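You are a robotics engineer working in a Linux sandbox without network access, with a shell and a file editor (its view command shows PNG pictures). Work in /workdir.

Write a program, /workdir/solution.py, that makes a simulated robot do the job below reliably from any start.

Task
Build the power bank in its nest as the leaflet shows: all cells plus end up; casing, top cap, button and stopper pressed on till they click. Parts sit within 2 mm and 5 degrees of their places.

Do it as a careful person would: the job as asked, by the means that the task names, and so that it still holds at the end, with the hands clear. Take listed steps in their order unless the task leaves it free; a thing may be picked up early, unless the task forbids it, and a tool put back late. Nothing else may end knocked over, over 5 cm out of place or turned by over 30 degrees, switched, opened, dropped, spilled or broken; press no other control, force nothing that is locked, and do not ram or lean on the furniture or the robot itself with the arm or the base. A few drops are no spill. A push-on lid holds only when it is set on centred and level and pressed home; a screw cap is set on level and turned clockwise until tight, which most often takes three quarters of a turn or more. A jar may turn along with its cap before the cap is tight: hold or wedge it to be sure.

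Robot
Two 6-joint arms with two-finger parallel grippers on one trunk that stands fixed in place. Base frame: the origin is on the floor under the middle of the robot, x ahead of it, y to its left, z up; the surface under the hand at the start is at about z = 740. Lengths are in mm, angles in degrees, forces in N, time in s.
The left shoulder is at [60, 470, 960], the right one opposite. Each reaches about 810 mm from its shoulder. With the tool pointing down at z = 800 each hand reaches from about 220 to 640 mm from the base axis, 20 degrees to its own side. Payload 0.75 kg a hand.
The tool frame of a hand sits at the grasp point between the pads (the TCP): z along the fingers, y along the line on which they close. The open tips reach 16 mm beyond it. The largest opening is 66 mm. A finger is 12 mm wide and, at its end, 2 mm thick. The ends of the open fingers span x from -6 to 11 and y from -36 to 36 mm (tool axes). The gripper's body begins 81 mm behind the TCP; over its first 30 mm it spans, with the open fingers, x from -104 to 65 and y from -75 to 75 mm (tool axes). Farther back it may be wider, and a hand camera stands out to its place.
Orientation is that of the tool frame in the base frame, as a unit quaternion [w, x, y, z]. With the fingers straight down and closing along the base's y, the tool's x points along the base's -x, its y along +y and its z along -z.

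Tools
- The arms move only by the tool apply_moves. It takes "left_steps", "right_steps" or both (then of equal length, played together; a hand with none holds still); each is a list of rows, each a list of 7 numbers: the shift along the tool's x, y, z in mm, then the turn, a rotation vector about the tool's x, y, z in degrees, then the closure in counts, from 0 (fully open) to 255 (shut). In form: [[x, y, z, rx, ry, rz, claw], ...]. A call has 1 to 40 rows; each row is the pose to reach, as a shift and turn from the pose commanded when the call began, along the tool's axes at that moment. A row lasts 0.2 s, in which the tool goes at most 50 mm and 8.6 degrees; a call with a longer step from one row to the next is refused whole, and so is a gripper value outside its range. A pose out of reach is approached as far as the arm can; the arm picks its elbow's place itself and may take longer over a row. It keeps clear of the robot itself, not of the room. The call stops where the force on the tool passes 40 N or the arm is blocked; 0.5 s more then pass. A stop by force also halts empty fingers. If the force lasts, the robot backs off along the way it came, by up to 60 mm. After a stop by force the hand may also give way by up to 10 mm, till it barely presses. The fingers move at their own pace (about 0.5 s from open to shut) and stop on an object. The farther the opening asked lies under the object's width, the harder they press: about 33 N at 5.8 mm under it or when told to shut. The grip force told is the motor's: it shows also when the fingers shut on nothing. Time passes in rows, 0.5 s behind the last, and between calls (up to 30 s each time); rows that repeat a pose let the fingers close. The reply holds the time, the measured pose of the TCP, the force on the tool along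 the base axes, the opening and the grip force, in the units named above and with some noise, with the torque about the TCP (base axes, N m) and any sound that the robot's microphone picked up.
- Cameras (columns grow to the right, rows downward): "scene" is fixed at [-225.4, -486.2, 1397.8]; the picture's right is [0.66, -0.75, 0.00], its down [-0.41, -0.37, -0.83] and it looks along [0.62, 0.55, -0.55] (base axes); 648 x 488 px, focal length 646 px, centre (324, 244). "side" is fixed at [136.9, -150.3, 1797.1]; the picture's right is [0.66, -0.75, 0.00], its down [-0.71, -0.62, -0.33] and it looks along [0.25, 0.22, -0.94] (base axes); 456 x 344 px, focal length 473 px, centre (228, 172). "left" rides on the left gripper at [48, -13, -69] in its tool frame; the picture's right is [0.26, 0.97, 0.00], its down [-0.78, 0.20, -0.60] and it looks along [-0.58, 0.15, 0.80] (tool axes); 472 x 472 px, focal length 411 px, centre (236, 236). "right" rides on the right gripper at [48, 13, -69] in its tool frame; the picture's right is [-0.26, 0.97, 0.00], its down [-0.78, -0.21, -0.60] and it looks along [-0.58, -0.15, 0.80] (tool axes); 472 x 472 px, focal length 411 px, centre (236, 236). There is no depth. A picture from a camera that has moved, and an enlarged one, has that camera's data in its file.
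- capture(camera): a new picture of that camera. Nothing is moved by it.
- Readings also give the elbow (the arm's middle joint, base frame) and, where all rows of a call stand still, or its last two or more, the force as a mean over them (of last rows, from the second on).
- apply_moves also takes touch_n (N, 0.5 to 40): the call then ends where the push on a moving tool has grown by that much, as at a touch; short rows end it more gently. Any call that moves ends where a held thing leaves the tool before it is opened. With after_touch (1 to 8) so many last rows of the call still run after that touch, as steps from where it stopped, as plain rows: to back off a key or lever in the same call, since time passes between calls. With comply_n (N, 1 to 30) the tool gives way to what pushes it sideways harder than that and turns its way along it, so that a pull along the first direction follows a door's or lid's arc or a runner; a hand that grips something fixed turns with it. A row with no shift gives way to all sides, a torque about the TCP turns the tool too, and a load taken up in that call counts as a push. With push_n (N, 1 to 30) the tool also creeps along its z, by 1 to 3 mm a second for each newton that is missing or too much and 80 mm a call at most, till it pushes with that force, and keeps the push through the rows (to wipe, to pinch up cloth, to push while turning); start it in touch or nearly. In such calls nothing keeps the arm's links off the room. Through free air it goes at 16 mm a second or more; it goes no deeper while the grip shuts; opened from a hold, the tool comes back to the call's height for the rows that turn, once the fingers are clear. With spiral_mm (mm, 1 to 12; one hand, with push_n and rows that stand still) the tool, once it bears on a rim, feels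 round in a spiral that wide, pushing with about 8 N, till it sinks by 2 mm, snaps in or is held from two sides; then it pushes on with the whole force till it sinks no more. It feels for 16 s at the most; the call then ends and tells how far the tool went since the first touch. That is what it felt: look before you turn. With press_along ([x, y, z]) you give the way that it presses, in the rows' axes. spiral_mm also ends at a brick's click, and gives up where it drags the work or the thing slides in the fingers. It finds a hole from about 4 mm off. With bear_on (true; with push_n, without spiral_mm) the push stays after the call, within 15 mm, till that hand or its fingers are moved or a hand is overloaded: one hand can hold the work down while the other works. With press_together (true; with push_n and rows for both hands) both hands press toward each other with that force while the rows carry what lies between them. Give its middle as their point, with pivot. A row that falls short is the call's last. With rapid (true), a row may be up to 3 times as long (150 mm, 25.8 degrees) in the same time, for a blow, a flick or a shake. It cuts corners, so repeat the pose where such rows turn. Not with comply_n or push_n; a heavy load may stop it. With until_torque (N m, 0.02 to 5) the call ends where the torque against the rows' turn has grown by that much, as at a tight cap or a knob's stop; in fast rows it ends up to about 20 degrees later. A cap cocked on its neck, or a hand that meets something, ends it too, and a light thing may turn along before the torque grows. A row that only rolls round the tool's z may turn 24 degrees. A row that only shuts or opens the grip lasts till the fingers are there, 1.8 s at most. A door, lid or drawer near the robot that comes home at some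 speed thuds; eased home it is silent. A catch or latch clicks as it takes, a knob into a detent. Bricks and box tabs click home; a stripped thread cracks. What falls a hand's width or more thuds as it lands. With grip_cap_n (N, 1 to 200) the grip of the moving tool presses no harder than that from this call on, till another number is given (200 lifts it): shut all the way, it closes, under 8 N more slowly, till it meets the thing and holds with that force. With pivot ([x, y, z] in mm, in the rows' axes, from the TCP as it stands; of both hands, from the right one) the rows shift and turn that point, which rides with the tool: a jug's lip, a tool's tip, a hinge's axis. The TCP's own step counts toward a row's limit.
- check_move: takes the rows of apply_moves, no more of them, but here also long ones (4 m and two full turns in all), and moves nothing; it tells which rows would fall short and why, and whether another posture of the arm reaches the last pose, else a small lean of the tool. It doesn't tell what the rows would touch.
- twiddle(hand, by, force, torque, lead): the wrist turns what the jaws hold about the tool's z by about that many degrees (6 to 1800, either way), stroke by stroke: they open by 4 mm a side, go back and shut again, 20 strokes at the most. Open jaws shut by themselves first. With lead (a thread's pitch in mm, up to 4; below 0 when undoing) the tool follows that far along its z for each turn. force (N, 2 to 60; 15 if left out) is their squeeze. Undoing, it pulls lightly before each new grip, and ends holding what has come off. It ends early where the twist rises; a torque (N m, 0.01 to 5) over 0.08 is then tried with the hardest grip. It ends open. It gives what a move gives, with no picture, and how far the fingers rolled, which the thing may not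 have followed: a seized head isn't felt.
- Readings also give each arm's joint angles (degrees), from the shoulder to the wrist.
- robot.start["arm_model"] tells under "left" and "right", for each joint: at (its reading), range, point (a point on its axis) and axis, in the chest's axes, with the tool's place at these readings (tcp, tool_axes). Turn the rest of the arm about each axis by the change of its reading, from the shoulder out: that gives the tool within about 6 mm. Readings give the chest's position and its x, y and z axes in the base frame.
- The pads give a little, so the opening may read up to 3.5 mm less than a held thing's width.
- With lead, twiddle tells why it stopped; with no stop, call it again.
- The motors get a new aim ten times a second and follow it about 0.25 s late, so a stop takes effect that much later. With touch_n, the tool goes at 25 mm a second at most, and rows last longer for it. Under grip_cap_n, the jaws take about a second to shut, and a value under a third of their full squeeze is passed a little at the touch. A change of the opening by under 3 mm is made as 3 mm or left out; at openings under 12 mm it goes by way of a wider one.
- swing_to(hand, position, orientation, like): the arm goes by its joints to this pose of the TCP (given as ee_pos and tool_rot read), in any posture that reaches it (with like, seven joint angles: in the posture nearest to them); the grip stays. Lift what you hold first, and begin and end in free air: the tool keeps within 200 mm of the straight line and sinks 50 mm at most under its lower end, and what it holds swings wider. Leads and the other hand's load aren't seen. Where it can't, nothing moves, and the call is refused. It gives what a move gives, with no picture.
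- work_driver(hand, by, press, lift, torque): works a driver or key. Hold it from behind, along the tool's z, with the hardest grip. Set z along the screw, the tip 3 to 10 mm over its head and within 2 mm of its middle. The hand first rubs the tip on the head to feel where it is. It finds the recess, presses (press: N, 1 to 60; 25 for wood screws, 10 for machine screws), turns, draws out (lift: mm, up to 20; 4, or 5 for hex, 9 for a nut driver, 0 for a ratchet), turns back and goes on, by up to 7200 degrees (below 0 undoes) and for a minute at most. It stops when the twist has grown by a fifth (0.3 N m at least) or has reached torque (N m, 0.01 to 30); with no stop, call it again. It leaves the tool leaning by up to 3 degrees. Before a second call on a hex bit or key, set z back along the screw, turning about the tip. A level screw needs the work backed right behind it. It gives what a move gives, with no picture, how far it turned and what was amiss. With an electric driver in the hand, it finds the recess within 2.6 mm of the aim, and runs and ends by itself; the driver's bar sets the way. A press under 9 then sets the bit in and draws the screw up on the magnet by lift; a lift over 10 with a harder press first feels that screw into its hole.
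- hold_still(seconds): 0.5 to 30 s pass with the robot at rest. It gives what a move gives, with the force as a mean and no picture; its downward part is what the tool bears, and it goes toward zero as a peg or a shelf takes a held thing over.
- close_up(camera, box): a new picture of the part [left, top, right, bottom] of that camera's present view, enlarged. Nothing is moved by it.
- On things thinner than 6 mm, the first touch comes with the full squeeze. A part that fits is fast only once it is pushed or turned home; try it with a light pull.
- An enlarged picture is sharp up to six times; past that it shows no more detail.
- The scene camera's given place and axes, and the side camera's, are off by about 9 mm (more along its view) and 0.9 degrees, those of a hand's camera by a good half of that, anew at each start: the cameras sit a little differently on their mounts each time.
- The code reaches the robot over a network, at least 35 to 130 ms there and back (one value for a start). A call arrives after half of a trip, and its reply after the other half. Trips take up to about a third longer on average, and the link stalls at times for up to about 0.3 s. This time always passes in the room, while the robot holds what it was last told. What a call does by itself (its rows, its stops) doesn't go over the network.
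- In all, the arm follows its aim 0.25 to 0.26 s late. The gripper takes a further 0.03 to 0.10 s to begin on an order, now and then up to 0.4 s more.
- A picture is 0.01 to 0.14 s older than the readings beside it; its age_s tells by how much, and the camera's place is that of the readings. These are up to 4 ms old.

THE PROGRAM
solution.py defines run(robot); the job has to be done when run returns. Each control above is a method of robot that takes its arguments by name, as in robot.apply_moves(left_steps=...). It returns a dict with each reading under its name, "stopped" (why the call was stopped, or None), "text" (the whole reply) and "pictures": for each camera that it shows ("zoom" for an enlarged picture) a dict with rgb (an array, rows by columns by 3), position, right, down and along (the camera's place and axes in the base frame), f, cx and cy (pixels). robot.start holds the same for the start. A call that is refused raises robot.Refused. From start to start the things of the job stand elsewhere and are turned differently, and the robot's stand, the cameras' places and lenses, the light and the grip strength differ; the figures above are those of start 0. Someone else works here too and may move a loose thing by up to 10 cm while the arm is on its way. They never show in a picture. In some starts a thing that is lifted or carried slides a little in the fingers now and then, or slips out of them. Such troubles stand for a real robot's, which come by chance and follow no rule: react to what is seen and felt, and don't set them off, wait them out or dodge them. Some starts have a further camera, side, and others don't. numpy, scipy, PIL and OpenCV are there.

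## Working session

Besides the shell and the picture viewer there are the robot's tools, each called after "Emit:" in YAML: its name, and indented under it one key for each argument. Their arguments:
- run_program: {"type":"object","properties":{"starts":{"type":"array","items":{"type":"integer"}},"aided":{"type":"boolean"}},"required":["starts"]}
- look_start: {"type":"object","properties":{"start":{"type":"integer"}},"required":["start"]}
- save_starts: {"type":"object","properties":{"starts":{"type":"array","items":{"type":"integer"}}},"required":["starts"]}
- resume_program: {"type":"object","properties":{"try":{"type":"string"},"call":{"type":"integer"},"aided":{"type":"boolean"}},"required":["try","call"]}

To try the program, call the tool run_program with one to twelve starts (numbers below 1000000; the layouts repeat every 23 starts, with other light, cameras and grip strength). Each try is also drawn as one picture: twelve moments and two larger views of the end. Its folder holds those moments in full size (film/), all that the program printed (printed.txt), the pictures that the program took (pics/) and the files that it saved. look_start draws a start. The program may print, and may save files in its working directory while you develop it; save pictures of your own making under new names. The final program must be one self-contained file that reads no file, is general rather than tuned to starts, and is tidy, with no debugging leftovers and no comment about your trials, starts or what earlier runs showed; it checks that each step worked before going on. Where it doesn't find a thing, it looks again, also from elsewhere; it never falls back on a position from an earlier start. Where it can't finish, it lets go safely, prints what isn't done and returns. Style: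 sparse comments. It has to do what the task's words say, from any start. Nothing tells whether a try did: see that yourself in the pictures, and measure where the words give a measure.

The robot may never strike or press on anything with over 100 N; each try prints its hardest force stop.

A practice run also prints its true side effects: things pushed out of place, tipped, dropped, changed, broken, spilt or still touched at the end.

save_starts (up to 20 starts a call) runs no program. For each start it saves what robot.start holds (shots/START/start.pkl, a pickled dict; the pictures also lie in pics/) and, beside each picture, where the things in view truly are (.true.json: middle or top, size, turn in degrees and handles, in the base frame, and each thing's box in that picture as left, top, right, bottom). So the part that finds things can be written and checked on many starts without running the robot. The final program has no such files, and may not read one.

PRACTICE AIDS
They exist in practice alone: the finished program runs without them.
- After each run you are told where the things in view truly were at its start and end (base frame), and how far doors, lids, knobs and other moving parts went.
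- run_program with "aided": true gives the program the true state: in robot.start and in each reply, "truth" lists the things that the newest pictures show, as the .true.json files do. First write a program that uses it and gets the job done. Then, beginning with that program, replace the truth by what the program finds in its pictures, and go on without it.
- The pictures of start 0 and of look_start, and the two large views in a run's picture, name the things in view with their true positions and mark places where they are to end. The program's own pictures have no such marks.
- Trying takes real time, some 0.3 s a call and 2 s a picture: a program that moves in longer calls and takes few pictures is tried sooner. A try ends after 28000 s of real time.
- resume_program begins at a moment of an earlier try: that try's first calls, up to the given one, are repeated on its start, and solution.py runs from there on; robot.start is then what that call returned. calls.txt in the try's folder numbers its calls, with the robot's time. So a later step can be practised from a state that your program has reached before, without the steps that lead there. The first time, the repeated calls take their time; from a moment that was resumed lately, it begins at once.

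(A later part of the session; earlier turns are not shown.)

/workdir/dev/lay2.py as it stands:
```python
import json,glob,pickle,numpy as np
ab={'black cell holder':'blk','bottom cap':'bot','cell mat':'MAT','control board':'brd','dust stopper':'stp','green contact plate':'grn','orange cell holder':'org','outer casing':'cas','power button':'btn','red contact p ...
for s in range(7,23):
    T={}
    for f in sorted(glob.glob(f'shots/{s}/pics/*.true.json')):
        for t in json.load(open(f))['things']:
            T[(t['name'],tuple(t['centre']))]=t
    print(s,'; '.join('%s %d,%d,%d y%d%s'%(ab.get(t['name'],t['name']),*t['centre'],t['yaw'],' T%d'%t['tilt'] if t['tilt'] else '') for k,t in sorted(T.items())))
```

```bash
cd /workdir && cat dev/models.py dev/P2.json dev/lib.py dev/guard.py dev/dry.py dev/build.sh
```

```text
# parametric models (dev): P holds the dimensions
P=dict(nL=149.,nW=61.,nPL=117.,nPW=36.,nSx=68.,nSy=24.3,nSd=7.,nTx=28.7,nTy=24.7,nTl=42.5,nTw=8.,nH=11.,nWl=15.,nSh=.6,nP=4.,
 bL=110.,bW=29.,bF=3.,bRL=106.8,bRW=25.8,bIL=104.8,bIW=23.,bH=11.,bFl=3.,
 gL=104.,gW=22.,gH=2.,gD=12.5,gP=20.,gT=.5,
 kL=104.,kW=22.,kH=12.,kD=18.8,kP=20.,kC=.5,
 cD=18.,cH=65.,cR=14.5,cN=7.5,cC=1.,
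 oL=104.,oW=22.,oH=8.,oR=10.,oT=15.,oIW=12.,oIL=96.,oD=18.8,oP=20.,oPl=9.,oPw=8.,oPt=1.3,
 rL=100.,rW=19.,rH=2.,rSl=92.,rSw=5.,
 dL=100.,dW=19.,dH=1.6,dA=-26.,dAl=14.,dAw=6.5,dAh=8.,dC=0.,dCl=9.,dCw=3.4,dCh=7.,dQ=15.,dQl=10.,dQh=4.5,dS=34.,dSl=6.,dSh=3.5,dK1=-41.,dK2=43.,dK3=-12.,
 sL=110.,sW=29.,sH=82.,sT=1.,sR=3.,
 tL=110.,tW=29.,tF=3.,tH=10.,tRL=106.8,tRW=25.8,tA=-26.,tAl=13.,tAw=5.,tB=32.,tBl=7.,tC=0.,tCl=11.,tCw=5.2,tD=10.5,tDp=3.8,tDd=1.8,tO=1.,
 uD=13.,uS=6.,uH=12.,uZ=4.5,uT=4.,uC=1.8,
 pL=17.,pW=10.4,pH=12.,pZ=4.5,pSl=12.4,pSw=4.6,pC=1.8,pT=1.,pR=3.)
if os.path.exists('/workdir/dev/P.json'): P.update(json.load(open('/workdir/dev/P.json')))
def slab(L,W,z0,z1,r,c,paint):
    return loft([outline(L-2*c,W-2*c,z0,r-c),outline(L,W,z0+c,r),outline(L,W,z1-c,r),outline(L-2*c,W-2*c,z1,r-c)],paint)
def ring(outer,inner,paint): return loft([outer,inner],paint,ends=False)
def m_nest(p):
    z=-p.nP
    f=block(p.nL,p.nW,z-6,z,'base',radius=5)+block(p.nPL,p.nPW,z,0,'white')
    for sx,sy in itertools.product((-1,1),repeat=2):
        f+=loft([circle(p.nSd,h,sx*p.nSx,sy*p.nSy,16) for h in (z,z+p.nSh)],'silver')
        f+=block(p.nWl,3,0,p.nH,'white',sx*(p.nPL-p.nWl)/2,sy*(p.nPW-3)/2)+block(3,p.nPW/2-4,0,p.nH,'white',sx*(p.nPL-3)/2,sy*(p.nPW/4-1))
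    for sx,c in((1,'green'),(-1,'yellow')): f+=patch(outline(p.nTl,p.nTw,z+.1,0,sx*p.nTx,-p.nTy),c)
    return f
def m_bottom(p):
    return loft([outline(p.bL-1,p.bW-1,0,3),outline(p.bL,p.bW,.5,3.5),outline(p.bL,p.bW,p.bF,3.5),outline(p.bRL,p.bRW,p.bF,1.5),outline(p.bRL,p.bRW,p.bH,1.5),outline(p.bIL,p.bIW,p.bH,.1),outline(p.bIL,p.bIW,p.bFl,.1)],'black')
def m_green(p):
    return block(p.gL,p.gW,0,p.gH,'pcb')+sum((loft([circle(p.gD,z,k*p.gP) for z in(p.gH,p.gH+p.gT)],'silver') for k in range(-2,3)),[])
def bored(L,W,H,D,pitch,c,paint):
    f=loft([outline(L,W,0),outline(L,W,H)],paint,ends=False)
    for k in range(-2,3):
        x=k*pitch; x0=-L/2 if k==-2 else x-pitch/2; x1=L/2 if k==2 else x+pitch/2
        f+=loft([square_round(x0,x1,W,H,x),circle(D+2*c,H,x),circle(D,H-c,x),circle(D,0,x),square_round(x0,x1,W,0,x)],paint,ends=False)
    return f
def m_black(p): return bored(p.kL,p.kW,p.kH,p.kD,p.kP,p.kC,'black')
def m_cell(p):
    H=p.cH-.6
    return loft([circle(p.cD-2*p.cC,0,n=32),circle(p.cD,p.cC,n=32),circle(p.cD,H-p.cC,n=32),circle(p.cD-2*p.cC,H,n=32)],'purple')+patch(circle(p.cR,H+.05),'white')+loft([circle(p.cN,z) for z in(H,p.cH)],'silver')
def m_orange(p):
    f=bored(p.oL,p.oW,p.oH,p.oD,p.oP,.01,'orange')+loft([outline(p.oL,p.oW,p.oH),outline(p.oL,p.oW,p.oR),outline(p.oIL,p.oIW,p.oR),outline(p.oIL,p.oIW,p.oH),outline(p.oL,p.oW,p.oH)],'orange',ends=False)
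    for sx,sy in itertools.product((-1,1),repeat=2):
        f+=block(p.oPl,p.oPt,p.oR,p.oT,'orange',sx*(p.oL-p.oPl)/2,sy*(p.oW-p.oPt)/2)+block(p.oPt,p.oPw,p.oR,p.oT,'orange',sx*(p.oL-p.oPt)/2,sy*(p.oW-p.oPw)/2)
    return f
def m_red(p): return block(p.rL,p.rW,0,p.rH,'red')+patch(outline(p.rSl,p.rSw,p.rH+.1),'silver')
def m_board(p):
    h=p.dH
    f=block(p.dL,p.dW,0,h,'blue')+block(p.dAl,p.dAw,h,h+p.dAh,'silver',p.dA)+patch(outline(p.dAl-1.8,p.dAw-1.8,h+p.dAh+.05,0,p.dA),'hole')
    f+=block(p.dCl,p.dCw,h,h+p.dCh,'silver',p.dC,radius=p.dCw/2-.05)+block(p.dQl,p.dQl,h,h+p.dQh,'ink',p.dQ,radius=2)+block(p.dSl,p.dSl,h,h+p.dSh,'silver',p.dS)
    f+=loft([circle(3.5,z,p.dS,n=12) for z in(h+p.dSh,11)],'hole')
    return f
def m_casing(p):
    o=[outline(p.sL,p.sW,z,p.sR) for z in(0,p.sH)]; i=[outline(p.sL-2*p.sT,p.sW-2*p.sT,z,p.sR-p.sT) for z in(p.sH,0)]
    return loft(o+i+o[:1],'grey',ends=False)
def m_top(p):
    H=p.tH; z=H+.05
    f=loft([outline(p.tRL,p.tRW,0,1.5),outline(p.tRL,p.tRW,H-p.tF,1.5),outline(p.tL,p.tW,H-p.tF,3.5),outline(p.tL,p.tW,H-.5,3.5),outline(p.tL-1,p.tW-1,H,3)],'black')
    for x,l,w in((p.tA,p.tAl,p.tAw),(p.tB,p.tBl,p.tBl)):
        f+=ring(outline(l+2*p.tO,w+2*p.tO,z,1,x),outline(l,w,z,.05,x),'silver')
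    f+=ring(outline(p.tCl,p.tCw,z,p.tCw/2-.01,p.tC),outline(p.tCl-2*p.tO,p.tCw-2*p.tO,z,p.tCw/2-p.tO-.01,p.tC),'silver')
    for k in range(4): f+=patch(circle(p.tDd,z,p.tD+k*p.tDp,n=8),'silver')
    return f
def m_button(p):
    return loft([circle(d,z) for d,z in((p.uT,0),(p.uS,p.uC),(p.uS,p.uZ),(p.uD-1,p.uZ),(p.uD,p.uZ+.5),(p.uD,p.uH-.5),(p.uD-1,p.uH))],'green')
def m_stopper(p):
    return loft([outline(p.pSl-2*p.pT,p.pSw-2*p.pT,0),outline(p.pSl,p.pSw,p.pC),outline(p.pSl,p.pSw,p.pZ)],'yellow')+slab(p.pL,p.pW,p.pZ,p.pH,p.pR,.5,'yellow')
MK={'nest':m_nest,'bottom cap':m_bottom,'green contact plate':m_green,'black cell holder':m_black,'round cell':m_cell,'orange cell holder':m_orange,'red contact plate':m_red,'control board':m_board,'outer casing':m_casing,'top cap':m_top,'power button':m_button,'dust stopper':m_stopper}
PFX=dict(zip(MK,'nbgkcordstup'))
from types import SimpleNamespace as NS
def mesh_of(n,p=None): return Mesh(MK[n](NS(**(p or P))))
P0=dict(fZ=16.,fX0=-2.3,fX1=7.8,fT=1.2,fA0=-18.5,fA1=21.,fI=3.7,fO=21.,fG=0.)
for k in P0: P.setdefault(k,P0[k])
def m_finger(p,sg=1):
    secs=[(-57,-17,24,6,25),(-50,-25,32,5.6,25),(-40,-24,32,4.8,24.5),(-33,-21,27,4.2,23),(-27,p.fA0,p.fA1,p.fI,p.fO),(p.fZ,p.fX0,p.fX1,p.fG,p.fG+p.fT)]
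    return loft([outline(x1-x0,o-i,z,0,(x0+x1)/2,sg*(o+i)/2) for z,x0,x1,i,o in secs],'finger')
def mount(h):
    sg=-1 if h=='left' else 1
    c=np.array([48,12.6*sg,-69.4]); al=unit(-c); r=unit(np.array([-c[1],c[0],0])); return pose(c,np.c_[r,np.cross(al,r),al])
def fingers(view,h,w,grow=0):
    G=view.T@inv(mount(h)); return [(Mesh(m_finger(NS(**P),sg)),G@pose((0,sg*w/2,0))) for sg in(-1,1)]
{"nL": 155.537, "nW": 63.51, "nPL": 117.42, "nPW": 38.825, "nSx": 70.985, "nSy": 24.997, "nSd": 7.109, "nTx": 30.016, "nTy": 25.9, "nTl": 44.302, "nTw": 8.257, "nH": 8.697, "nWl": 17.105, "nSh": 0.689, "nP": 4.0, "bL": 110.127, "bW": 28.452, "bF": 3.68, "bRL": 106.815, "bRW": 24.405, "bIL": 104.736, "bIW": 24.136, "bH": 11.0, "bFl": 3.506, "gL": 103.451, "gW": 21.656, "gH": 2.0, "gD": 12.878, "gP": 20.479, "gT": 0.629, "kL": 103.371, "kW": 21.8, "kH": 12.0, "kD": 20.053, "kP": 20.4, "kC": -0.058, "cD": 18.0, "cH": 65.0, "cR": 14.952, "cN": 7.885, "cC": 1.493, "oL": 103.168, "oW": 21.8, "oH": 8.845, "oR": 10.25, "oT": 15.0, "oIW": 11.577, "oIL": 96.94, "oD": 19.57, "oP": 20.4, "oPl": 7.518, "oPw": 7.186, "oPt": 1.123, "rL": 99.351, "rW": 17.963, "rH": 2.0, "rSl": 90.06, "rSw": 5.273, "dL": 99.608, "dW": 18.276, "dH": 1.261, "dA": -27.985, "dAl": 13.764, "dAw": 6.354, "dAh": 9.467, "dC": -2.011, "dCl": 8.978, "dCw": 3.841, "dCh": 9.335, "dQ": 12.941, "dQl": 10.003, "dQh": 4.948, "dS": 31.955, "dSl": 6.048, "dSh": 3.738, "dK1": -41.0, "dK2": 43.0, "dK3": -12.0, "sL": 109.996, "sW": 28.385, "sH": 82.0, "sT": 1.076, "sR": 1.99, "tL": 110.521, "tW": 28.965, "tF": 4.792, "tH": 10.0, "tRL": 106.902, "tRW": 24.942, "tA": -28.012, "tAl": 11.906, "tAw": 4.577, "tB": 32.075, "tBl": 5.954, "tC": -1.998, "tCl": 10.829, "tCw": 5.107, "tD": 9.023, "tDp": 4.018, "tDd": 2.037, "tO": 1.396, "uD": 12.767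, "uS": 5.73, "uH": 12.0, "uZ": 4.842, "uT": 3.181, "uC": 1.339, "pL": 17.094, "pW": 10.068, "pH": 12.0, "pZ": 5.221, "pSl": 11.736, "pSw": 4.225, "pC": 1.236, "pT": 1.838, "pR": 3.014, "fZ": 16.0, "fX0": -2.3, "fX1": 7.8, "fT": 1.2, "fA0": -18.5, "fA1": 21.0, "fI": 3.7, "fO": 21.0, "fG": 0.0}import glob,pickle,time,sys,os,json
for _f in sorted(glob.glob('/workdir/src/*.py')): exec(compile(open(_f).read(),_f,'exec'))
np.set_printoptions(precision=2,suppress=True,linewidth=200)
def load(n): return pickle.load(open('/workdir/tmp/'+n+'.pkl','rb'))
def overlay(view,bodies,others=(),sc=2,g=0.6,crop=True,pad=15,size=None):
    X,u,n,st=visible_edges(view,list(bodies),list(others),1500)
    im=np.ascontiguousarray(view.rgb[...,::-1]); im=(255*(im/255.)**g).astype(np.uint8)
    lo=np.zeros(2,int)
    if crop and len(u):
        lo=np.maximum(u.min(0)-pad,0).astype(int); hi=np.minimum(u.max(0)+pad,view.size).astype(int); im=im[lo[1]:hi[1],lo[0]:hi[0]]
    if size: sc=size/max(im.shape[:2])
    im=cv2.resize(im,None,fx=sc,fy=sc,interpolation=cv2.INTER_CUBIC)
    if len(u):
        o,s=edge_candidates(view,u,n,st,3); ok=(s*np.exp(-.5*(o/.8)**2)).max(1)>.3
        for p,k in zip((u-lo)*sc,ok):
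            x,y=int(p[0]),int(p[1]); im[max(y-1,0):y+1,max(x-1,0):x+1]=(0,255,0) if k else (0,0,255)
    return im
def label(im,t): cv2.putText(im,t,(3,12),0,.45,(0,255,255),1); return im
def sheet(ims,cols,out='/workdir/tmp/m1.png'):
    rows=[]
    for i in range(0,len(ims),cols):
        r=ims[i:i+cols]; h=max(a.shape[0] for a in r)
        rows.append(np.hstack([np.pad(a,((0,h-a.shape[0]+2),(0,2),(0,0))) for a in r]))
    w=max(a.shape[1] for a in rows)
    cv2.imwrite(out,np.vstack([np.pad(a,((0,0),(0,w-a.shape[1]),(0,0))) for a in rows]))
def rectify(view,T,z,xr,yr,s,grid=5,g=0.6):
    u=(np.arange(xr[0]*s,xr[1]*s)+.5)/s; v=(np.arange(yr[1]*s,yr[0]*s,-1)-.5)/s
    X=apply(T,np.stack(np.broadcast_arrays(u[None],v[:,None],z),-1))
    q=(view.project(X)-.5).astype(np.float32)
    im=cv2.remap(np.ascontiguousarray(view.rgb[...,::-1]),q[...,0],q[...,1],cv2.INTER_CUBIC); im=(255*(im/255.)**g).astype(np.uint8); o=im.copy()
    for a in range(int(np.ceil(xr[0]/grid))*grid,int(xr[1]),grid):
        x=int((a-xr[0])*s); cv2.line(o,(x,0),(x,9999),(0,0,255),1); [cv2.putText(k,str(a),(x+1,10),0,.35,(255,0,0),1) for k in(im,o)]
    for a in range(int(np.ceil(yr[0]/grid))*grid,int(yr[1]),grid):
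        x=int((yr[1]-a)*s); cv2.line(o,(0,x),(9999,x),(0,0,255),1); [cv2.putText(k,str(a),(0,x-1),0,.35,(255,0,0),1) for k in(im,o)]
    return cv2.addWeighted(im,.75,o,.25,0)
I4=np.eye(4)
import signal,os,threading,time as _time
def _guard(limit):
    def boom(*a): raise KeyboardInterrupt('watchdog')
    try: signal.signal(signal.SIGALRM,boom); signal.alarm(int(limit))
    except ValueError: print('no alarm')
    t=threading.Timer(limit+40,lambda:os._exit(3)); t.daemon=True; t.start()
# dry run of solution.py against a kinematic stand-in that only validates the calls
import pickle,runpy,os,sys,numpy as np
from scipy.spatial.transform import Rotation as Ro
G=runpy.run_path('/workdir/solution.py'); os.chdir('/workdir/tmp')
class R:
    class Refused(Exception): pass
    def __init__(s):
        s.start=pickle.load(open('/workdir/shots/%s/start.pkl'%(sys.argv[1] if len(sys.argv)>1 else 3),'rb')); s.r=dict(s.start); s.T={}; s.n=0; s.t=0; s.p=0
        for h in('left','right'):
            q=s.r[h+'_tool_rot']; s.T[h]=G['pose'](s.r[h+'_ee_pos'],Ro.from_quat(q[1:]+q[:1]).as_matrix())
    def apply_moves(s,left_steps=None,right_steps=None,**kw):
        s.n+=1; s.r=dict(s.r,stopped=None); s.t+=.5+.2*len(left_steps or right_steps)
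        for h,rows in(('left',left_steps),('right',right_steps)):
            if rows is None: continue
            rows=np.array(rows); assert 1<=len(rows)<=40 and np.isfinite(rows).all()
            Ts=np.r_[[np.eye(4)],G['pose'](rows[:,:3],G['rot'](rows[:,3:6]))]; D=G['inv'](Ts[:-1])@Ts[1:]
            assert G['norm'](D[:,:3,3]).max()<=50 and G['norm'](G['rotvec'](D[:,:3,:3])).max()<=8.6
            T=s.T[h]=s.T[h]@Ts[-1]; q=Ro.from_matrix(T[:3,:3]).as_quat(); s.r[h+'_ee_pos']=list(T[:3,3]); s.r[h+'_tool_rot']=[q[3],*q[:3]]
            j=G['solve_joints'](np.array([60,470 if h=='left' else -470,960.]),T); assert np.isfinite(j).all()
            s.r[h+'_joint angles']=list(np.insert(j*([-1,1,1,-1,1,-1] if h=='left' else 1),2,0))
        return s.r
    def hold_still(s,seconds): return s.r
    def capture(s,camera): s.p+=1; return s.r
    def close_up(s,camera,box): s.p+=1; return dict(s.r,pictures={'zoom':s.r['pictures'][camera]})
r=R(); G['run'](r); print('dry ok: calls',r.n,'sim s %.0f'%r.t,'pictures',r.p)
#!/bin/bash
# build.sh [files...] -> solution.py
cd /workdir; cat "$@" > solution.py; python3 -m py_compile solution.py && wc -l solution.py
```

```bash
cd /workdir && cat dev/x8.py dev/x9.py dev/t7.py dev/t12.py; timeout 60 python3 dev/lay2.py | head -150; cat runs/014_start3/printed.txt | head -30
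```

```text
import pickle,time
def run(robot):
    _guard(700)
    r=robot.start; L=[]; H=('left','right'); SH={'left':np.array([60,470,960.]),'right':np.array([60,-470,960.])}
    def meas(h):
        q=list(r[h+'_tool_rot']); return pose(r[h+'_ee_pos'],Rotation.from_quat(q[1:]+q[:1]).as_matrix())
    def joints(h):
        j=np.array(r[h+'_joint angles'])[[0,1,3,4,5,6]]*([-1,1,1,-1,1,-1] if h=='left' else 1)
        T,p,ax=chain(SH[h],j); J=np.r_[np.cross(ax,T[:3,3]-p).T*np.pi/180,ax.T]; W=1/np.array([.08]*3+[.05]*3)**2
        return j+np.linalg.solve(J.T@(W[:,None]*J)+np.eye(6)/.04**2,J.T@(W*gap(meas(h),T)))
    C={h:meas(h) for h in H}; aim={h:joints(h) for h in H}
    def send(A,tag):
        nonlocal r
        q={h:joints(h) for h in H}; kw={}; t0=r['time']
        for h in H:
            Ts=chain(SH[h],A[h])[0]; D=inv(C[h])@Ts; kw[h+'_steps']=np.c_[D[:,:3,3],rotvec(D[:,:3,:3]),np.full(len(D),255)].tolist(); C[h]=Ts[-1]; aim[h]=A[h][-1]
        r=robot.apply_moves(**kw)
        L.append(dict(tag=tag,A=A,q=q,q2={h:joints(h) for h in H},dt=r['time']-t0,r={k:v for k,v in r.items() if k not in('pictures','truth','text')}))
    q0={'left':solve_joints(SH['left'],pose((430,170,880),rot((0,0,-90))@DOWN)),'right':solve_joints(SH['right'],pose((480,-130,880),rot((25,0,0))@rot((0,0,90))@DOWN))}
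    send({h:np.linspace(aim[h],q0[h],17)[1:] for h in H},'big'); es={h:[] for h in H}
    for k in range(8):
        d=(1,-1)[k%2]*np.array([1,2.5,1.5,1.5,1.5,1.5])
        send({h:np.linspace(aim[h],q0[h]+d,6)[[1,2,3,4,5,5,5]] for h in H},'cal%+d'%np.sign(d[0]))
        for h in H: es[h].append(aim[h]-joints(h))
    mid={h:np.mean(es[h],0) for h in H}; b={h:np.maximum((np.mean(es[h][::2],0)-np.mean(es[h][1::2],0))/2,[.12,.8,.3,.15,.15,.12]) for h in H}; print(mid,b)
    for f in [0,.5,-.5,.8,-.8,1.1,-1.1,1.4,-1.4]*2:
        for i in range(2 if abs(f)<1 else 1): send({h:np.tile(joints(h)+mid[h]+f*b[h],(12,1)) for h in H},'creep%+.1f'%f)
    for f in [1.2,-1.2,1.6,-1.6,2,-2,2.5,-2.5]*3:
        g=np.array([1,.7,1,1,1,1])*f
        send({h:joints(h)+mid[h]+np.array([1,0,0])[:,None]*g*b[h] for h in H},'pulse%+.1f'%f)
    pickle.dump(L,open('log.pkl','wb'))
import pickle,time
def run(robot):
    _guard(700)
    r=robot.start; L=[]; H=('left','right'); SH={'left':np.array([60,470,960.]),'right':np.array([60,-470,960.])}
    def meas(h):
        q=list(r[h+'_tool_rot']); return pose(r[h+'_ee_pos'],Rotation.from_quat(q[1:]+q[:1]).as_matrix())
    def joints(h):
        j=np.array(r[h+'_joint angles'])[[0,1,3,4,5,6]]*([-1,1,1,-1,1,-1] if h=='left' else 1)
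        T,p,ax=chain(SH[h],j); J=np.r_[np.cross(ax,T[:3,3]-p).T*np.pi/180,ax.T]; W=1/np.array([.08]*3+[.05]*3)**2
        return j+np.linalg.solve(J.T@(W[:,None]*J)+np.eye(6)/.04**2,J.T@(W*gap(meas(h),T)))
    C={h:meas(h) for h in H}; aim={h:joints(h) for h in H}
    def send(A,tag):
        nonlocal r
        q={h:joints(h) for h in H}; kw={}; t0=r['time']
        for h in H:
            Ts=chain(SH[h],A[h])[0]; D=inv(C[h])@Ts; kw[h+'_steps']=np.c_[D[:,:3,3],rotvec(D[:,:3,:3]),np.full(len(D),255)].tolist(); C[h]=Ts[-1]; aim[h]=A[h][-1]
        r=robot.apply_moves(**kw)
        L.append(dict(tag=tag,A=A,q=q,q2={h:joints(h) for h in H},dt=r['time']-t0,r={k:v for k,v in r.items() if k not in('pictures','truth','text')}))
    q0={'left':solve_joints(SH['left'],pose((430,170,880),rot((0,0,-90))@DOWN)),'right':solve_joints(SH['right'],pose((480,-130,880),rot((25,0,0))@rot((0,0,90))@DOWN))}
    send({h:np.linspace(aim[h],q0[h],17)[1:] for h in H},'big'); es={h:[] for h in H}

    for k in range(8):
        d=(1,-1)[k%2]*np.array([1,2.5,1.5,1.5,1.5,1.5])*(1+.1*k)
        send({h:np.linspace(aim[h],q0[h]+d,4)[1:] for h in H},'move%+d'%np.sign(d[0]))
        for w in (0,.15,.4,1.2):
            send({h:solve_joints(SH[h],np.array([shifted(C[h],(0,0,w*s)) for s in (1,-1,1,-1,0)])) for h in H},'wig%.2f'%w)
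    for j in (5,4,3):
        for k in range(16):
            send({h:(aim[h]+np.eye(6)[j]*(.08 if k<10 else -.12))[None] for h in H},'j%d'%j)
    pickle.dump(L,open('log.pkl','wb'))
import sys; A=sys.argv[1:]; sys.argv=['x','no']
exec(open('/workdir/dev/bundle.py').read())
from scipy.optimize import least_squares
D=pickle.load(open('tmp/bundle2.pkl','rb')); O,S=D[0]
LOG,MOV=pickle.load(open('/workdir/runs/008_start22/log.pkl','rb'))
SH={'left':np.array([60,470,960.]),'right':np.array([60,-470,960.])}
def grav(sh,q):
    T,p,ax=chain(sh,q); ms=[(.8,(p[1]+p[2])/2,1),(.7,(p[2]+p[3])/2,2),(1.0,apply(T,(-5,0,-115)),5)]
    return np.array([sum(m*9.81e-3*np.cross(c-p[j],-EZ)@ax[j] for m,c,k in ms if k>=j) for j in range(6)])
for h in SH:
    rows=[]
    for s in S:
        if s['h']!=h or s.get('q',0)<.45: continue
        m=MOV[s['e']['mov']]; q=solve_joints(SH[h],m['M']); qc=solve_joints(SH[h],m['C'])
        pm=MOV[s['e']['mov']-1]; d=np.clip((q-solve_joints(SH[h],pm['M']))/.5,-1,1) if pm['h']==h else np.sign(qc-q)
        Cv=np.linalg.inv(s['H']+np.eye(6)*1e-3)+spread(.3,.07)
        rows.append(dict(q=q,T=s['T'],Mo=inv(m['M'])@s['Tr'],W=np.linalg.cholesky(np.linalg.inv(Cv)).T,g=grav(SH[h],q),d=d,Cv=Cv,M=m['M']))
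    print(h,len(rows)); print(np.mean([r['Mo'] for r in rows],0), np.std([r['Mo'][:3,3] for r in rows],0))
    Mo=rows[0]['Mo']
    def model(x,r):
        q=r['q']+x['dq']+x['sag']*r['g']+x['bl']*r['d']+x['gain']*(r['q']-[0,0,60,0,80,0])/100
        T,p,ax=chain(SH[h],q); T=shifted(T,x['len'][0]*unit(p[2]-p[1])+x['len'][1]*unit(p[3]-p[2]))
        return shifted(pose((0,0,0),rot(x['base'][3:]))@shifted(T,-SH[h]),SH[h]+x['base'][:3])@pose(x['tool'][:3],rot(x['tool'][3:]))@r['Mo']
    SZ=dict(dq=6,sag=6,bl=6,gain=6,len=2,base=6,tool=6)
    for use in (['tool'],['tool','dq'],['tool','dq','sag'],['tool','dq','bl'],['tool','dq','sag','bl'],['tool','dq','sag','bl','base'],['tool','dq','sag','bl','len'],['tool','dq','sag','bl','gain'],list(SZ)):
        def un(v):
            x={k:np.zeros(n) for k,n in SZ.items()}; i=0
            for k in use: x[k]=v[i:i+SZ[k]]; i+=SZ[k]
            return x
        f=lambda v:np.r_[np.concatenate([r['W']@gap(r['T'],model(un(v),r)) for r in rows]),v/5]
        o=least_squares(f,np.zeros(sum(SZ[k] for k in use)),loss='soft_l1'); x=un(o.x)
        E=np.array([gap(r['T'],model(x,r)) for r in rows])
        print(use,'cost %.0f'%o.cost,'med',np.median(np.abs(E),0)); print('   ',{k:x[k] for k in use})
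    print('expected',np.median([np.sqrt(np.diag(r['Cv'])) for r in rows],0)*.67)
exec(open('/workdir/dev/lib.py').read())
L=pickle.load(open(sys.argv[1]+'/log.pkl','rb'))
f=lambda v,n=2:' '.join(('%5.'+str(n)+'f')%x for x in v)
for e in L: print('%-8s'%e['tag'],' | '.join(f(e['A'][h][-1]-e['q2'][h]) for h in('left','right')))
7 blk 323,76,746 y23; bot 307,217,745 y97; MAT 400,-95,750 y-90; brd 402,-95,758 y-90; stp 514,35,746 y-82; grn 339,365,754 y-90; org 377,244,751 y-78 T3; cas 526,163,754 y-90 T90; btn 336,19,746 y112; red 458,-95,754 y-90; c 311,-136,778 y111; c 460,252,772 y151; c 522,-95,778 y-90; c 570,-63,770 y175 T41; c 605,-125,772 y23; top 517,-277,745 y34
8 blk 412,97,749 y-78 T3; bot 485,199,751 y95; MAT 456,-227,750 y-87; brd 458,-227,758 y-87; stp 582,-43,746 y73 T180; grn 386,221,754 y-90; NMAT 447,221,746 y-90; org 397,-35,748 y-141; cas 634,295,758 y-14 T89; red 514,-224,754 y-87; c 332,-330,778 y157; c 552,-123,778 y-74; c 557,-81,749 y-90 T90; c 578,-220,778 y-87; c 732,-272,772 y114; top 384,-282,751 y91
9 blk 416,33,746 y-81; bot 304,333,751 y-102 T5; brd 452,-245,758 y-90; stp 441,-407,746 y-111; grn 365,245,754 y-92; NMAT 426,243,746 y-92; org 590,302,752 y-179 T5; cas 580,12,754 y-97 T90; btn 634,-268,746 y-70; red 508,-245,754 y-90; c 356,-24,772 y-93; c 360,-108,772 y84; c 366,-395,772 y105; c 572,-245,778 y-90; c 696,-271,772 y-42; top 380,-283,751 y-105
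10 blk 556,291,752 y-78; bot 366,459,749 y-20 T8; brd 452,-145,758 y-90; stp 554,101,746 y-130; grn 383,364,754 y-95; NMAT 443,359,746 y-95; org 354,200,748 y122; cas 492,181,758 y-7 T85; btn 410,83,746 y-158; red 508,-145,754 y-90; c 334,-143,778 y-147; c 572,-185,778 y-90; c 572,-105,778 y-90; c 585,-20,772 y80; c 620,-137,772 y-72; top 371,29,745 y171
11 blk 317,364,752 y77; bot 495,174,750 y-44 T5; brd 427,-125,758 y-91; stp 284,75,746 y37; grn 366,330,754 y-94; NMAT 427,326,746 y-94; org 500,371,754 y-79; cas 668,400,754 y-7 T90; btn 483,45,756 y-166; red 483,-126,754 y-91; c 328,-54,778 y11; c 464,-226,778 y158; c 547,-127,778 y-91; c 578,88,772 y-162; c 621,-165,772 y15; top 368,-55,751 y87
12 blk 456,200,746 y-179; bot 370,415,750 y114 T5; MAT 500,-145,750 y-90; brd 502,-145,758 y-90; stp 348,-18,746 y158; grn 434,326,754 y-89; org 499,425,751 y165 T20; cas 667,405,759 y162 T91; btn 341,143,746 y-101; red 558,-145,754 y-90; c 363,-163,778 y68; c 364,-217,778 y-135; c 368,-81,778 y-112; c 410,37,772 y-162; c 528,-284,772 y41; top 577,-46,751 y22
13 blk 496,219,752 y-46; bot 337,148,750 y111 T5; MAT 450,-245,750 y-90; brd 452,-245,758 y-90; stp 404,-344,752 y179; grn 393,234,754 y-90; NMAT 454,234,746 y-90; org 344,-23,748 y161; cas 576,234,787 y-90; red 508,-245,754 y-90; c 422,-156,778 y-12; c 530,-323,778 y89; c 572,-245,778 y-90; c 572,-10,772 y-106; c 650,-275,772 y21; top 596,-414,745 y46
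14 blk 417,230,752 y-93; bot 333,27,745 y-37; brd 435,-247,758 y-93; stp 514,-57,752 y104; grn 362,233,754 y-93; NMAT 423,229,746 y-93; org 478,325,752 y111 T5; cas 425,126,758 y177 T85; btn 572,-109,746 y147; red 491,-250,754 y-93; c 394,-46,772 y110; c 556,-213,778 y-93; c 562,-398,772 y131; c 606,-337,749 y94 T90; c 608,-254,759 y104 T72; top 326,-110,749 y-107 T4
15 blk 555,374,752 y34; bot 579,152,745 y80; MAT 450,-45,750 y-90; brd 452,-45,758 y-90; stp 366,113,746 y-51 T180; grn 388,411,754 y-92; org 340,194,748 y178; cas 579,484,760 y-72 T88; btn 332,-225,746 y-36; red 508,-45,754 y-90; c 370,-124,778 y-99; c 407,97,749 y-6 T90; c 471,33,778 y139; c 543,-105,778 y-57; c 572,-207,772 y-71; top 394,-45,751 y-90
16 blk 441,226,752 y-90; bot 303,275,751 y102; MAT 450,-245,750 y-90; brd 452,-245,758 y-90; stp 293,3,746 y1; grn 386,226,754 y-90; org 600,307,752 y-163 T11; cas 532,115,758 y21 T93; btn 513,-29,752 y-111; red 508,-245,754 y-90; c 388,-57,772 y24; c 402,-278,778 y-62; c 403,79,772 y-14; c 535,-415,772 y134; c 559,-43,772 y16; top 378,-14,745 y1
17 blk 572,426,751 y-30 T6; bot 301,391,751 y-89; brd 450,-81,758 y-88; stp 300,-186,748 y-8 T59; grn 358,392,754 y-89; NMAT 419,394,746 y-89; org 432,377,754 y64; cas 405,211,758 y149 T90; btn 435,43,746 y-43 T180; red 506,-80,754 y-88; c 533,252,772 y-138; c 534,-228,772 y46; c 569,-38,778 y-88; c 633,-208,772 y171; c 672,-127,772 y-14; top 386,25,750 y88 T6
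18 blk 469,71,746 y21; bot 295,291,749 y-89 T16; brd 445,-230,758 y-94; stp 356,-126,752 y22; grn 395,235,754 y-85; NMAT 456,240,746 y-85; org 327,59,748 y-39; cas 625,295,759 y-31 T88; btn 551,-60,746 y120; red 501,-234,754 y-94; c 341,-19,772 y114; c 386,-141,778 y-4; c 538,-286,778 y-177; c 569,-389,772 y156; c 644,-280,772 y48; top 414,-417,745 y6
19 blk 511,317,750 y-19 T7; bot 389,176,745 y106; MAT 443,-131,750 y-87; brd 445,-131,758 y-87; stp 373,-153,752 y-47; grn 382,392,754 y-81; org 497,12,748 y-4; cas 567,473,760 y20 T90; btn 396,39,746 y-11; red 500,-128,754 y-87; c 374,-77,778 y94; c 478,196,778 y170; c 518,-222,778 y132; c 557,201,772 y51; c 634,-171,772 y144; top 412,-244,749 y168 T10
20 blk 627,-39,746 y108; bot 348,273,751 y84; MAT 494,-265,750 y-86; brd 496,-265,758 y-86; stp 369,-99,746 y-146; grn 421,226,754 y-89; org 411,10,748 y74; cas 560,187,760 y-125 T90; btn 558,-361,752 y8; red 552,-262,754 y-86; c 514,91,772 y95; c 613,-217,778 y-86; c 614,-455,772 y118; c 618,-297,778 y-86; c 677,-258,749 y92 T90; top 487,-396,749 y78 T4
21 blk 310,105,746 y-161; bot 458,224,745 y165; MAT 400,-95,750 y-90; brd 402,-95,758 y-90; stp 491,77,746 y-45; grn 336,388,754 y-80; org 305,224,748 y142; cas 499,474,760 y111 T90; btn 280,48,746 y-8; red 458,-95,754 y-90; c 331,-64,778 y149; c 360,-106,778 y-33; c 486,-6,778 y-11; c 576,-136,772 y165; c 582,-211,772 y87; top 348,-187,751 y-87
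22 blk 312,185,746 y84; bot 419,186,745 y46; MAT 450,-145,750 y-90; brd 452,-145,758 y-90; stp 280,-85,746 y-45; grn 387,331,754 y-94; org 567,195,751 y73 T3; cas 389,87,754 y24 T90; btn 466,-10,746 y-51; red 508,-145,754 y-90; c 345,-52,778 y-70; c 364,-237,778 y158; c 504,2,778 y-27; c 572,-145,778 y-90; c 685,-176,772 y-38; top 398,-328,745 y-5
```

View /workdir/start0/pics/000_scene.png

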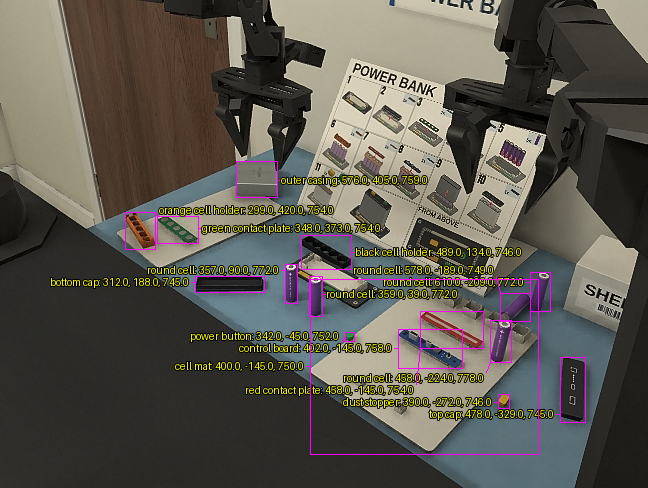

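```bash
cd /workdir && export OMP_NUM_THREADS=1 OPENBLAS_NUM_THREADS=1; timeout 60 python3 dev/t12.py runs/014_start3
```

```text
big       0.06  0.69  0.45  0.33 -0.41 -0.20 | -0.10  0.62  0.46  0.09 -0.54 -0.58
move+1    0.07  0.75  0.43  0.41  0.07 -0.23 |  0.16  0.66  0.27  0.20 -0.05  0.31
wig0.00   0.06  0.72  0.38  0.40  0.04 -0.23 |  0.14  0.59  0.19  0.07 -0.14  0.34
wig0.15   0.08  0.70  0.30  0.35  0.06 -0.22 |  0.14  0.55  0.19  0.09 -0.24  0.32
wig0.40   0.07  0.65  0.32  0.34 -0.04 -0.22 |  0.13  0.47  0.20  0.06 -0.34  0.32
wig1.20   0.08  0.60  0.21  0.33 -0.05 -0.21 |  0.12  0.45  0.20  0.07 -0.35  0.31
move-1   -0.30 -1.76 -0.24  0.15 -0.58 -0.47 | -0.15 -1.89 -0.17 -0.04 -0.62 -0.49
wig0.00  -0.25 -1.67 -0.06  0.16 -0.50 -0.39 | -0.12 -1.75 -0.15  0.02 -0.39 -0.45
wig0.15  -0.25 -1.64  0.00  0.16 -0.47 -0.39 | -0.12 -1.70 -0.10  0.03 -0.23 -0.32
wig0.40  -0.23 -1.56  0.05  0.17 -0.42 -0.38 | -0.12 -1.67 -0.07  0.07 -0.24 -0.30
wig1.20  -0.13 -1.55  0.10  0.17 -0.38 -0.29 | -0.10 -1.61 -0.07  0.04 -0.18 -0.31
move+1    0.20  0.40  1.21  0.64 -0.35 -0.13 |  0.21  0.07  0.78 -0.05 -0.37  0.11
wig0.00   0.17  0.35  1.16  0.51 -0.44 -0.13 |  0.19  0.05  0.75 -0.05 -0.36  0.11
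wig0.15   0.15  0.33  0.81  0.50 -0.46 -0.10 |  0.15  0.05  0.55  0.00 -0.39  0.03
wig0.40   0.13  0.29  0.57  0.51 -0.33 -0.11 |  0.13  0.05  0.39  0.00 -0.36  0.04
wig1.20   0.09  0.28  0.50  0.53 -0.27 -0.12 | -0.00  0.04  0.36  0.00 -0.35 -0.06
move-1   -0.22 -1.54 -0.51  0.05 -0.37 -0.51 |  0.00 -1.83 -0.38 -0.47 -0.19  0.29
wig0.00  -0.20 -1.47 -0.44  0.06 -0.39 -0.50 | -0.02 -1.73 -0.37 -0.18 -0.19  0.19
wig0.15  -0.14 -1.43 -0.35  0.08 -0.37 -0.45 | -0.03 -1.67 -0.06 -0.10 -0.23  0.17
wig0.40  -0.13 -1.39 -0.27  0.07 -0.24 -0.38 | -0.01 -1.64  0.05 -0.11 -0.29  0.16
wig1.20  -0.13 -1.32 -0.21  0.08 -0.29 -0.38 |  0.00 -1.60  0.13 -0.04 -0.40  0.09
move+1    0.11  1.14  0.02  0.53  0.34  0.09 |  0.02  0.66  0.34  0.28  0.21 -0.10
wig0.00   0.10  1.04 -0.04  0.41  0.17  0.08 |  0.01  0.55  0.12  0.08  0.12 -0.04
wig0.15   0.07  0.84 -0.07  0.43  0.04  0.06 | -0.01  0.51  0.12  0.09  0.06 -0.06
wig0.40   0.10  0.70 -0.08  0.43 -0.01  0.07 | -0.01  0.50  0.09  0.09 -0.06 -0.06
wig1.20   0.09  0.66 -0.06  0.42 -0.08  0.07 |  0.00  0.46  0.09  0.07 -0.09 -0.06
move-1   -0.38 -1.62 -0.48  0.35 -0.48 -0.59 |  0.03 -1.85 -0.39 -0.64 -0.46 -0.00
wig0.00  -0.32 -1.58 -0.39  0.29 -0.37 -0.37 |  0.03 -1.81 -0.31 -0.16 -0.43 -0.03
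wig0.15  -0.20 -1.54 -0.30  0.28 -0.39 -0.30 |  0.03 -1.76  0.01 -0.09 -0.44 -0.04
wig0.40  -0.18 -1.47 -0.25  0.27 -0.37 -0.29 |  0.01 -1.69  0.01 -0.07 -0.40 -0.04
wig1.20  -0.14 -1.43  0.04  0.26 -0.36 -0.27 |  0.02 -1.66  0.09 -0.05 -0.52 -0.12
move+1    0.06  1.08  0.16  0.63  0.43 -0.23 |  0.32  0.58  0.26 -0.09  0.21  0.73
wig0.00  -0.00  0.95  0.08  0.53  0.32 -0.20 |  0.28  0.35  0.27 -0.13 -0.07  0.62
wig0.15  -0.01  0.93  0.02  0.52  0.26 -0.20 |  0.19  0.32  0.28 -0.15 -0.16  0.52
wig0.40  -0.02  0.85 -0.01  0.55  0.27 -0.21 |  0.17  0.28  0.27 -0.16 -0.17  0.53
wig1.20  -0.02  0.74 -0.02  0.54  0.24 -0.21 |  0.15  0.26  0.26 -0.13 -0.18  0.42
move-1   -0.35 -1.56 -0.40  0.16 -0.73 -0.38 |  0.06 -1.73 -0.75 -0.57 -0.49 -0.01
wig0.00  -0.24 -1.54 -0.03  0.18 -0.68 -0.37 |  0.08 -1.62 -0.68 -0.38 -0.22  0.31
wig0.15  -0.15 -1.50  0.01  0.18 -0.42 -0.27 |  0.08 -1.56 -0.36 -0.27 -0.24  0.29
wig0.40  -0.09 -1.46  0.07  0.20 -0.38 -0.25 |  0.06 -1.53 -0.32 -0.26 -0.22  0.26
wig1.20  -0.09 -1.42  0.10  0.19 -0.36 -0.28 |  0.07 -1.49 -0.15 -0.23 -0.29  0.20
j5       -0.09 -1.37  0.05  0.19 -0.30 -0.20 |  0.05 -1.48 -0.07 -0.24 -0.30  0.28
j5       -0.09 -1.35  0.05  0.19 -0.31 -0.12 |  0.06 -1.46 -0.04 -0.24 -0.30  0.35
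j5       -0.06 -1.33  0.07  0.18 -0.32 -0.03 |  0.07 -1.42 -0.06 -0.25 -0.27  0.44
j5       -0.05 -1.32  0.08  0.18 -0.33  0.05 |  0.07 -1.39  0.18 -0.14 -0.45 -0.03
j5       -0.07 -1.27  0.06  0.29 -0.30 -0.29 |  0.07 -1.38  0.20 -0.16 -0.42  0.05
j5       -0.05 -1.28  0.08  0.26 -0.29 -0.20 |  0.06 -1.37  0.22 -0.15 -0.43  0.16
j5       -0.06 -1.27  0.10  0.25 -0.30 -0.12 |  0.05 -1.34  0.23 -0.16 -0.44  0.23
j5       -0.08 -1.24  0.09  0.30 -0.28 -0.02 |  0.05 -1.37  0.30 -0.13 -0.45  0.02
j5       -0.08 -1.21  0.09  0.30 -0.30  0.06 |  0.05 -1.35  0.30 -0.16 -0.42  0.08
j5       -0.09 -1.19  0.10  0.30 -0.30  0.14 |  0.03 -1.36  0.29 -0.14 -0.21  0.17
j5       -0.08 -1.17  0.11  0.27 -0.30  0.02 |  0.06 -1.33  0.14 -0.17 -0.18  0.07
j5       -0.05 -1.15  0.13  0.28 -0.31 -0.09 |  0.07 -1.32  0.13 -0.16 -0.18 -0.05
j5       -0.06 -1.14  0.15  0.27 -0.31 -0.21 |  0.08 -1.30  0.12 -0.16 -0.20 -0.17
j5       -0.06 -1.12  0.15  0.27 -0.32 -0.33 |  0.07 -1.29  0.09 -0.16 -0.14 -0.29
j5       -0.06 -1.11  0.15  0.27 -0.33 -0.45 |  0.06 -1.25  0.05 -0.38 -0.09  0.29
j5       -0.06 -1.10  0.17  0.15 -0.37 -0.18 |  0.03 -1.21  0.03 -0.39 -0.09  0.16
j4       -0.05 -1.08  0.18  0.13 -0.30 -0.12 |  0.03 -1.20  0.04 -0.39 -0.01  0.16
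j4       -0.05 -1.07  0.19  0.14 -0.22 -0.11 |  0.02 -1.20  0.03 -0.39  0.06  0.16
j4       -0.04 -1.06  0.18  0.14 -0.15 -0.11 |  0.05 -1.19  0.01 -0.44  0.13  0.18
j4       -0.04 -1.05  0.19  0.14 -0.07 -0.11 |  0.08 -1.15  0.01 -0.09 -0.03  0.13
j4       -0.03 -1.04  0.18  0.14 -0.00 -0.11 |  0.07 -1.13 -0.00 -0.14 -0.04  0.17
j4       -0.04 -1.02  0.15  0.14  0.09 -0.11 |  0.07 -1.11 -0.02 -0.14  0.05  0.16
j4       -0.05 -0.98  0.07  0.40  0.21 -0.21 |  0.05 -1.12 -0.29 -0.19  0.14  0.05
j4       -0.05 -0.97  0.05  0.40  0.28 -0.21 |  0.06 -1.11 -0.31 -0.21  0.21  0.12
j4       -0.08 -0.95  0.07  0.16 -0.17 -0.22 |  0.06 -1.07 -0.25 -0.22 -0.19  0.14
j4       -0.08 -0.93  0.07  0.16 -0.10 -0.22 |  0.06 -1.08 -0.19 -0.22 -0.14  0.13
j4       -0.08 -0.92  0.08  0.16 -0.22 -0.22 |  0.06 -1.05 -0.19 -0.20 -0.28  0.16
j4       -0.08 -0.91  0.08  0.16 -0.35 -0.22 |  0.05 -1.04 -0.19 -0.20 -0.36  0.14
j4       -0.05 -0.89  0.07  0.13 -0.42 -0.20 |  0.07 -1.01 -0.11 -0.27 -0.47  0.15
j4       -0.05 -0.87  0.03  0.15 -0.10 -0.18 |  0.07 -1.00 -0.06 -0.30 -0.44  0.32
j4       -0.05 -0.87  0.03  0.15 -0.22 -0.18 |  0.07 -0.99 -0.03 -0.30 -0.56  0.32
j4       -0.05 -0.85  0.04  0.15 -0.35 -0.18 |  0.07 -0.98 -0.03 -0.30 -0.39  0.34
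j3       -0.06 -0.84  0.05  0.27 -0.33 -0.18 |  0.07 -0.98 -0.02 -0.20 -0.38  0.27
j3       -0.04 -0.80  0.03  0.32 -0.32 -0.18 |  0.08 -0.96 -0.03 -0.14 -0.36  0.25
j3       -0.04 -0.79  0.04  0.34 -0.32 -0.16 |  0.08 -0.96 -0.02 -0.06 -0.36  0.25
j3       -0.03 -0.78  0.04  0.40 -0.33 -0.22 |  0.08 -0.96 -0.02  0.02 -0.36  0.25
j3       -0.03 -0.76  0.03  0.48 -0.31 -0.22 |  0.08 -0.92 -0.06  0.09 -0.34  0.25
j3       -0.03 -0.74  0.04  0.56 -0.32 -0.22 |  0.07 -0.93 -0.04  0.17 -0.30  0.25
j3       -0.04 -0.74  0.10  0.63 -0.31 -0.22 |  0.08 -0.91 -0.05 -0.21 -0.32  0.27
j3       -0.03 -0.72  0.11  0.68 -0.32 -0.22 |  0.08 -0.90 -0.06 -0.16 -0.31  0.21
j3       -0.07 -0.73  0.11  0.38 -0.02 -0.18 |  0.08 -0.90 -0.06 -0.08 -0.32  0.21
j3       -0.05 -0.74  0.10  0.41 -0.02 -0.16 |  0.08 -0.88 -0.06  0.02 -0.30  0.18
j3       -0.05 -0.73  0.09  0.29 -0.03 -0.17 |  0.08 -0.87 -0.06 -0.10 -0.31  0.18
j3       -0.04 -0.71  0.08  0.15 -0.04 -0.10 |  0.09 -0.85 -0.05 -0.22 -0.32  0.18
j3       -0.05 -0.66  0.03  0.33  0.03 -0.17 |  0.10 -0.84 -0.05 -0.34 -0.32  0.18
j3       -0.04 -0.66  0.02  0.21  0.03 -0.17 |  0.10 -0.86 -0.04 -0.17 -0.32  0.16
j3       -0.05 -0.65  0.01  0.09  0.02 -0.17 |  0.11 -0.84 -0.05 -0.28 -0.31  0.16
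j3       -0.05 -0.64  0.01 -0.03  0.02 -0.17 |  0.11 -0.83 -0.04 -0.40 -0.31  0.16
```

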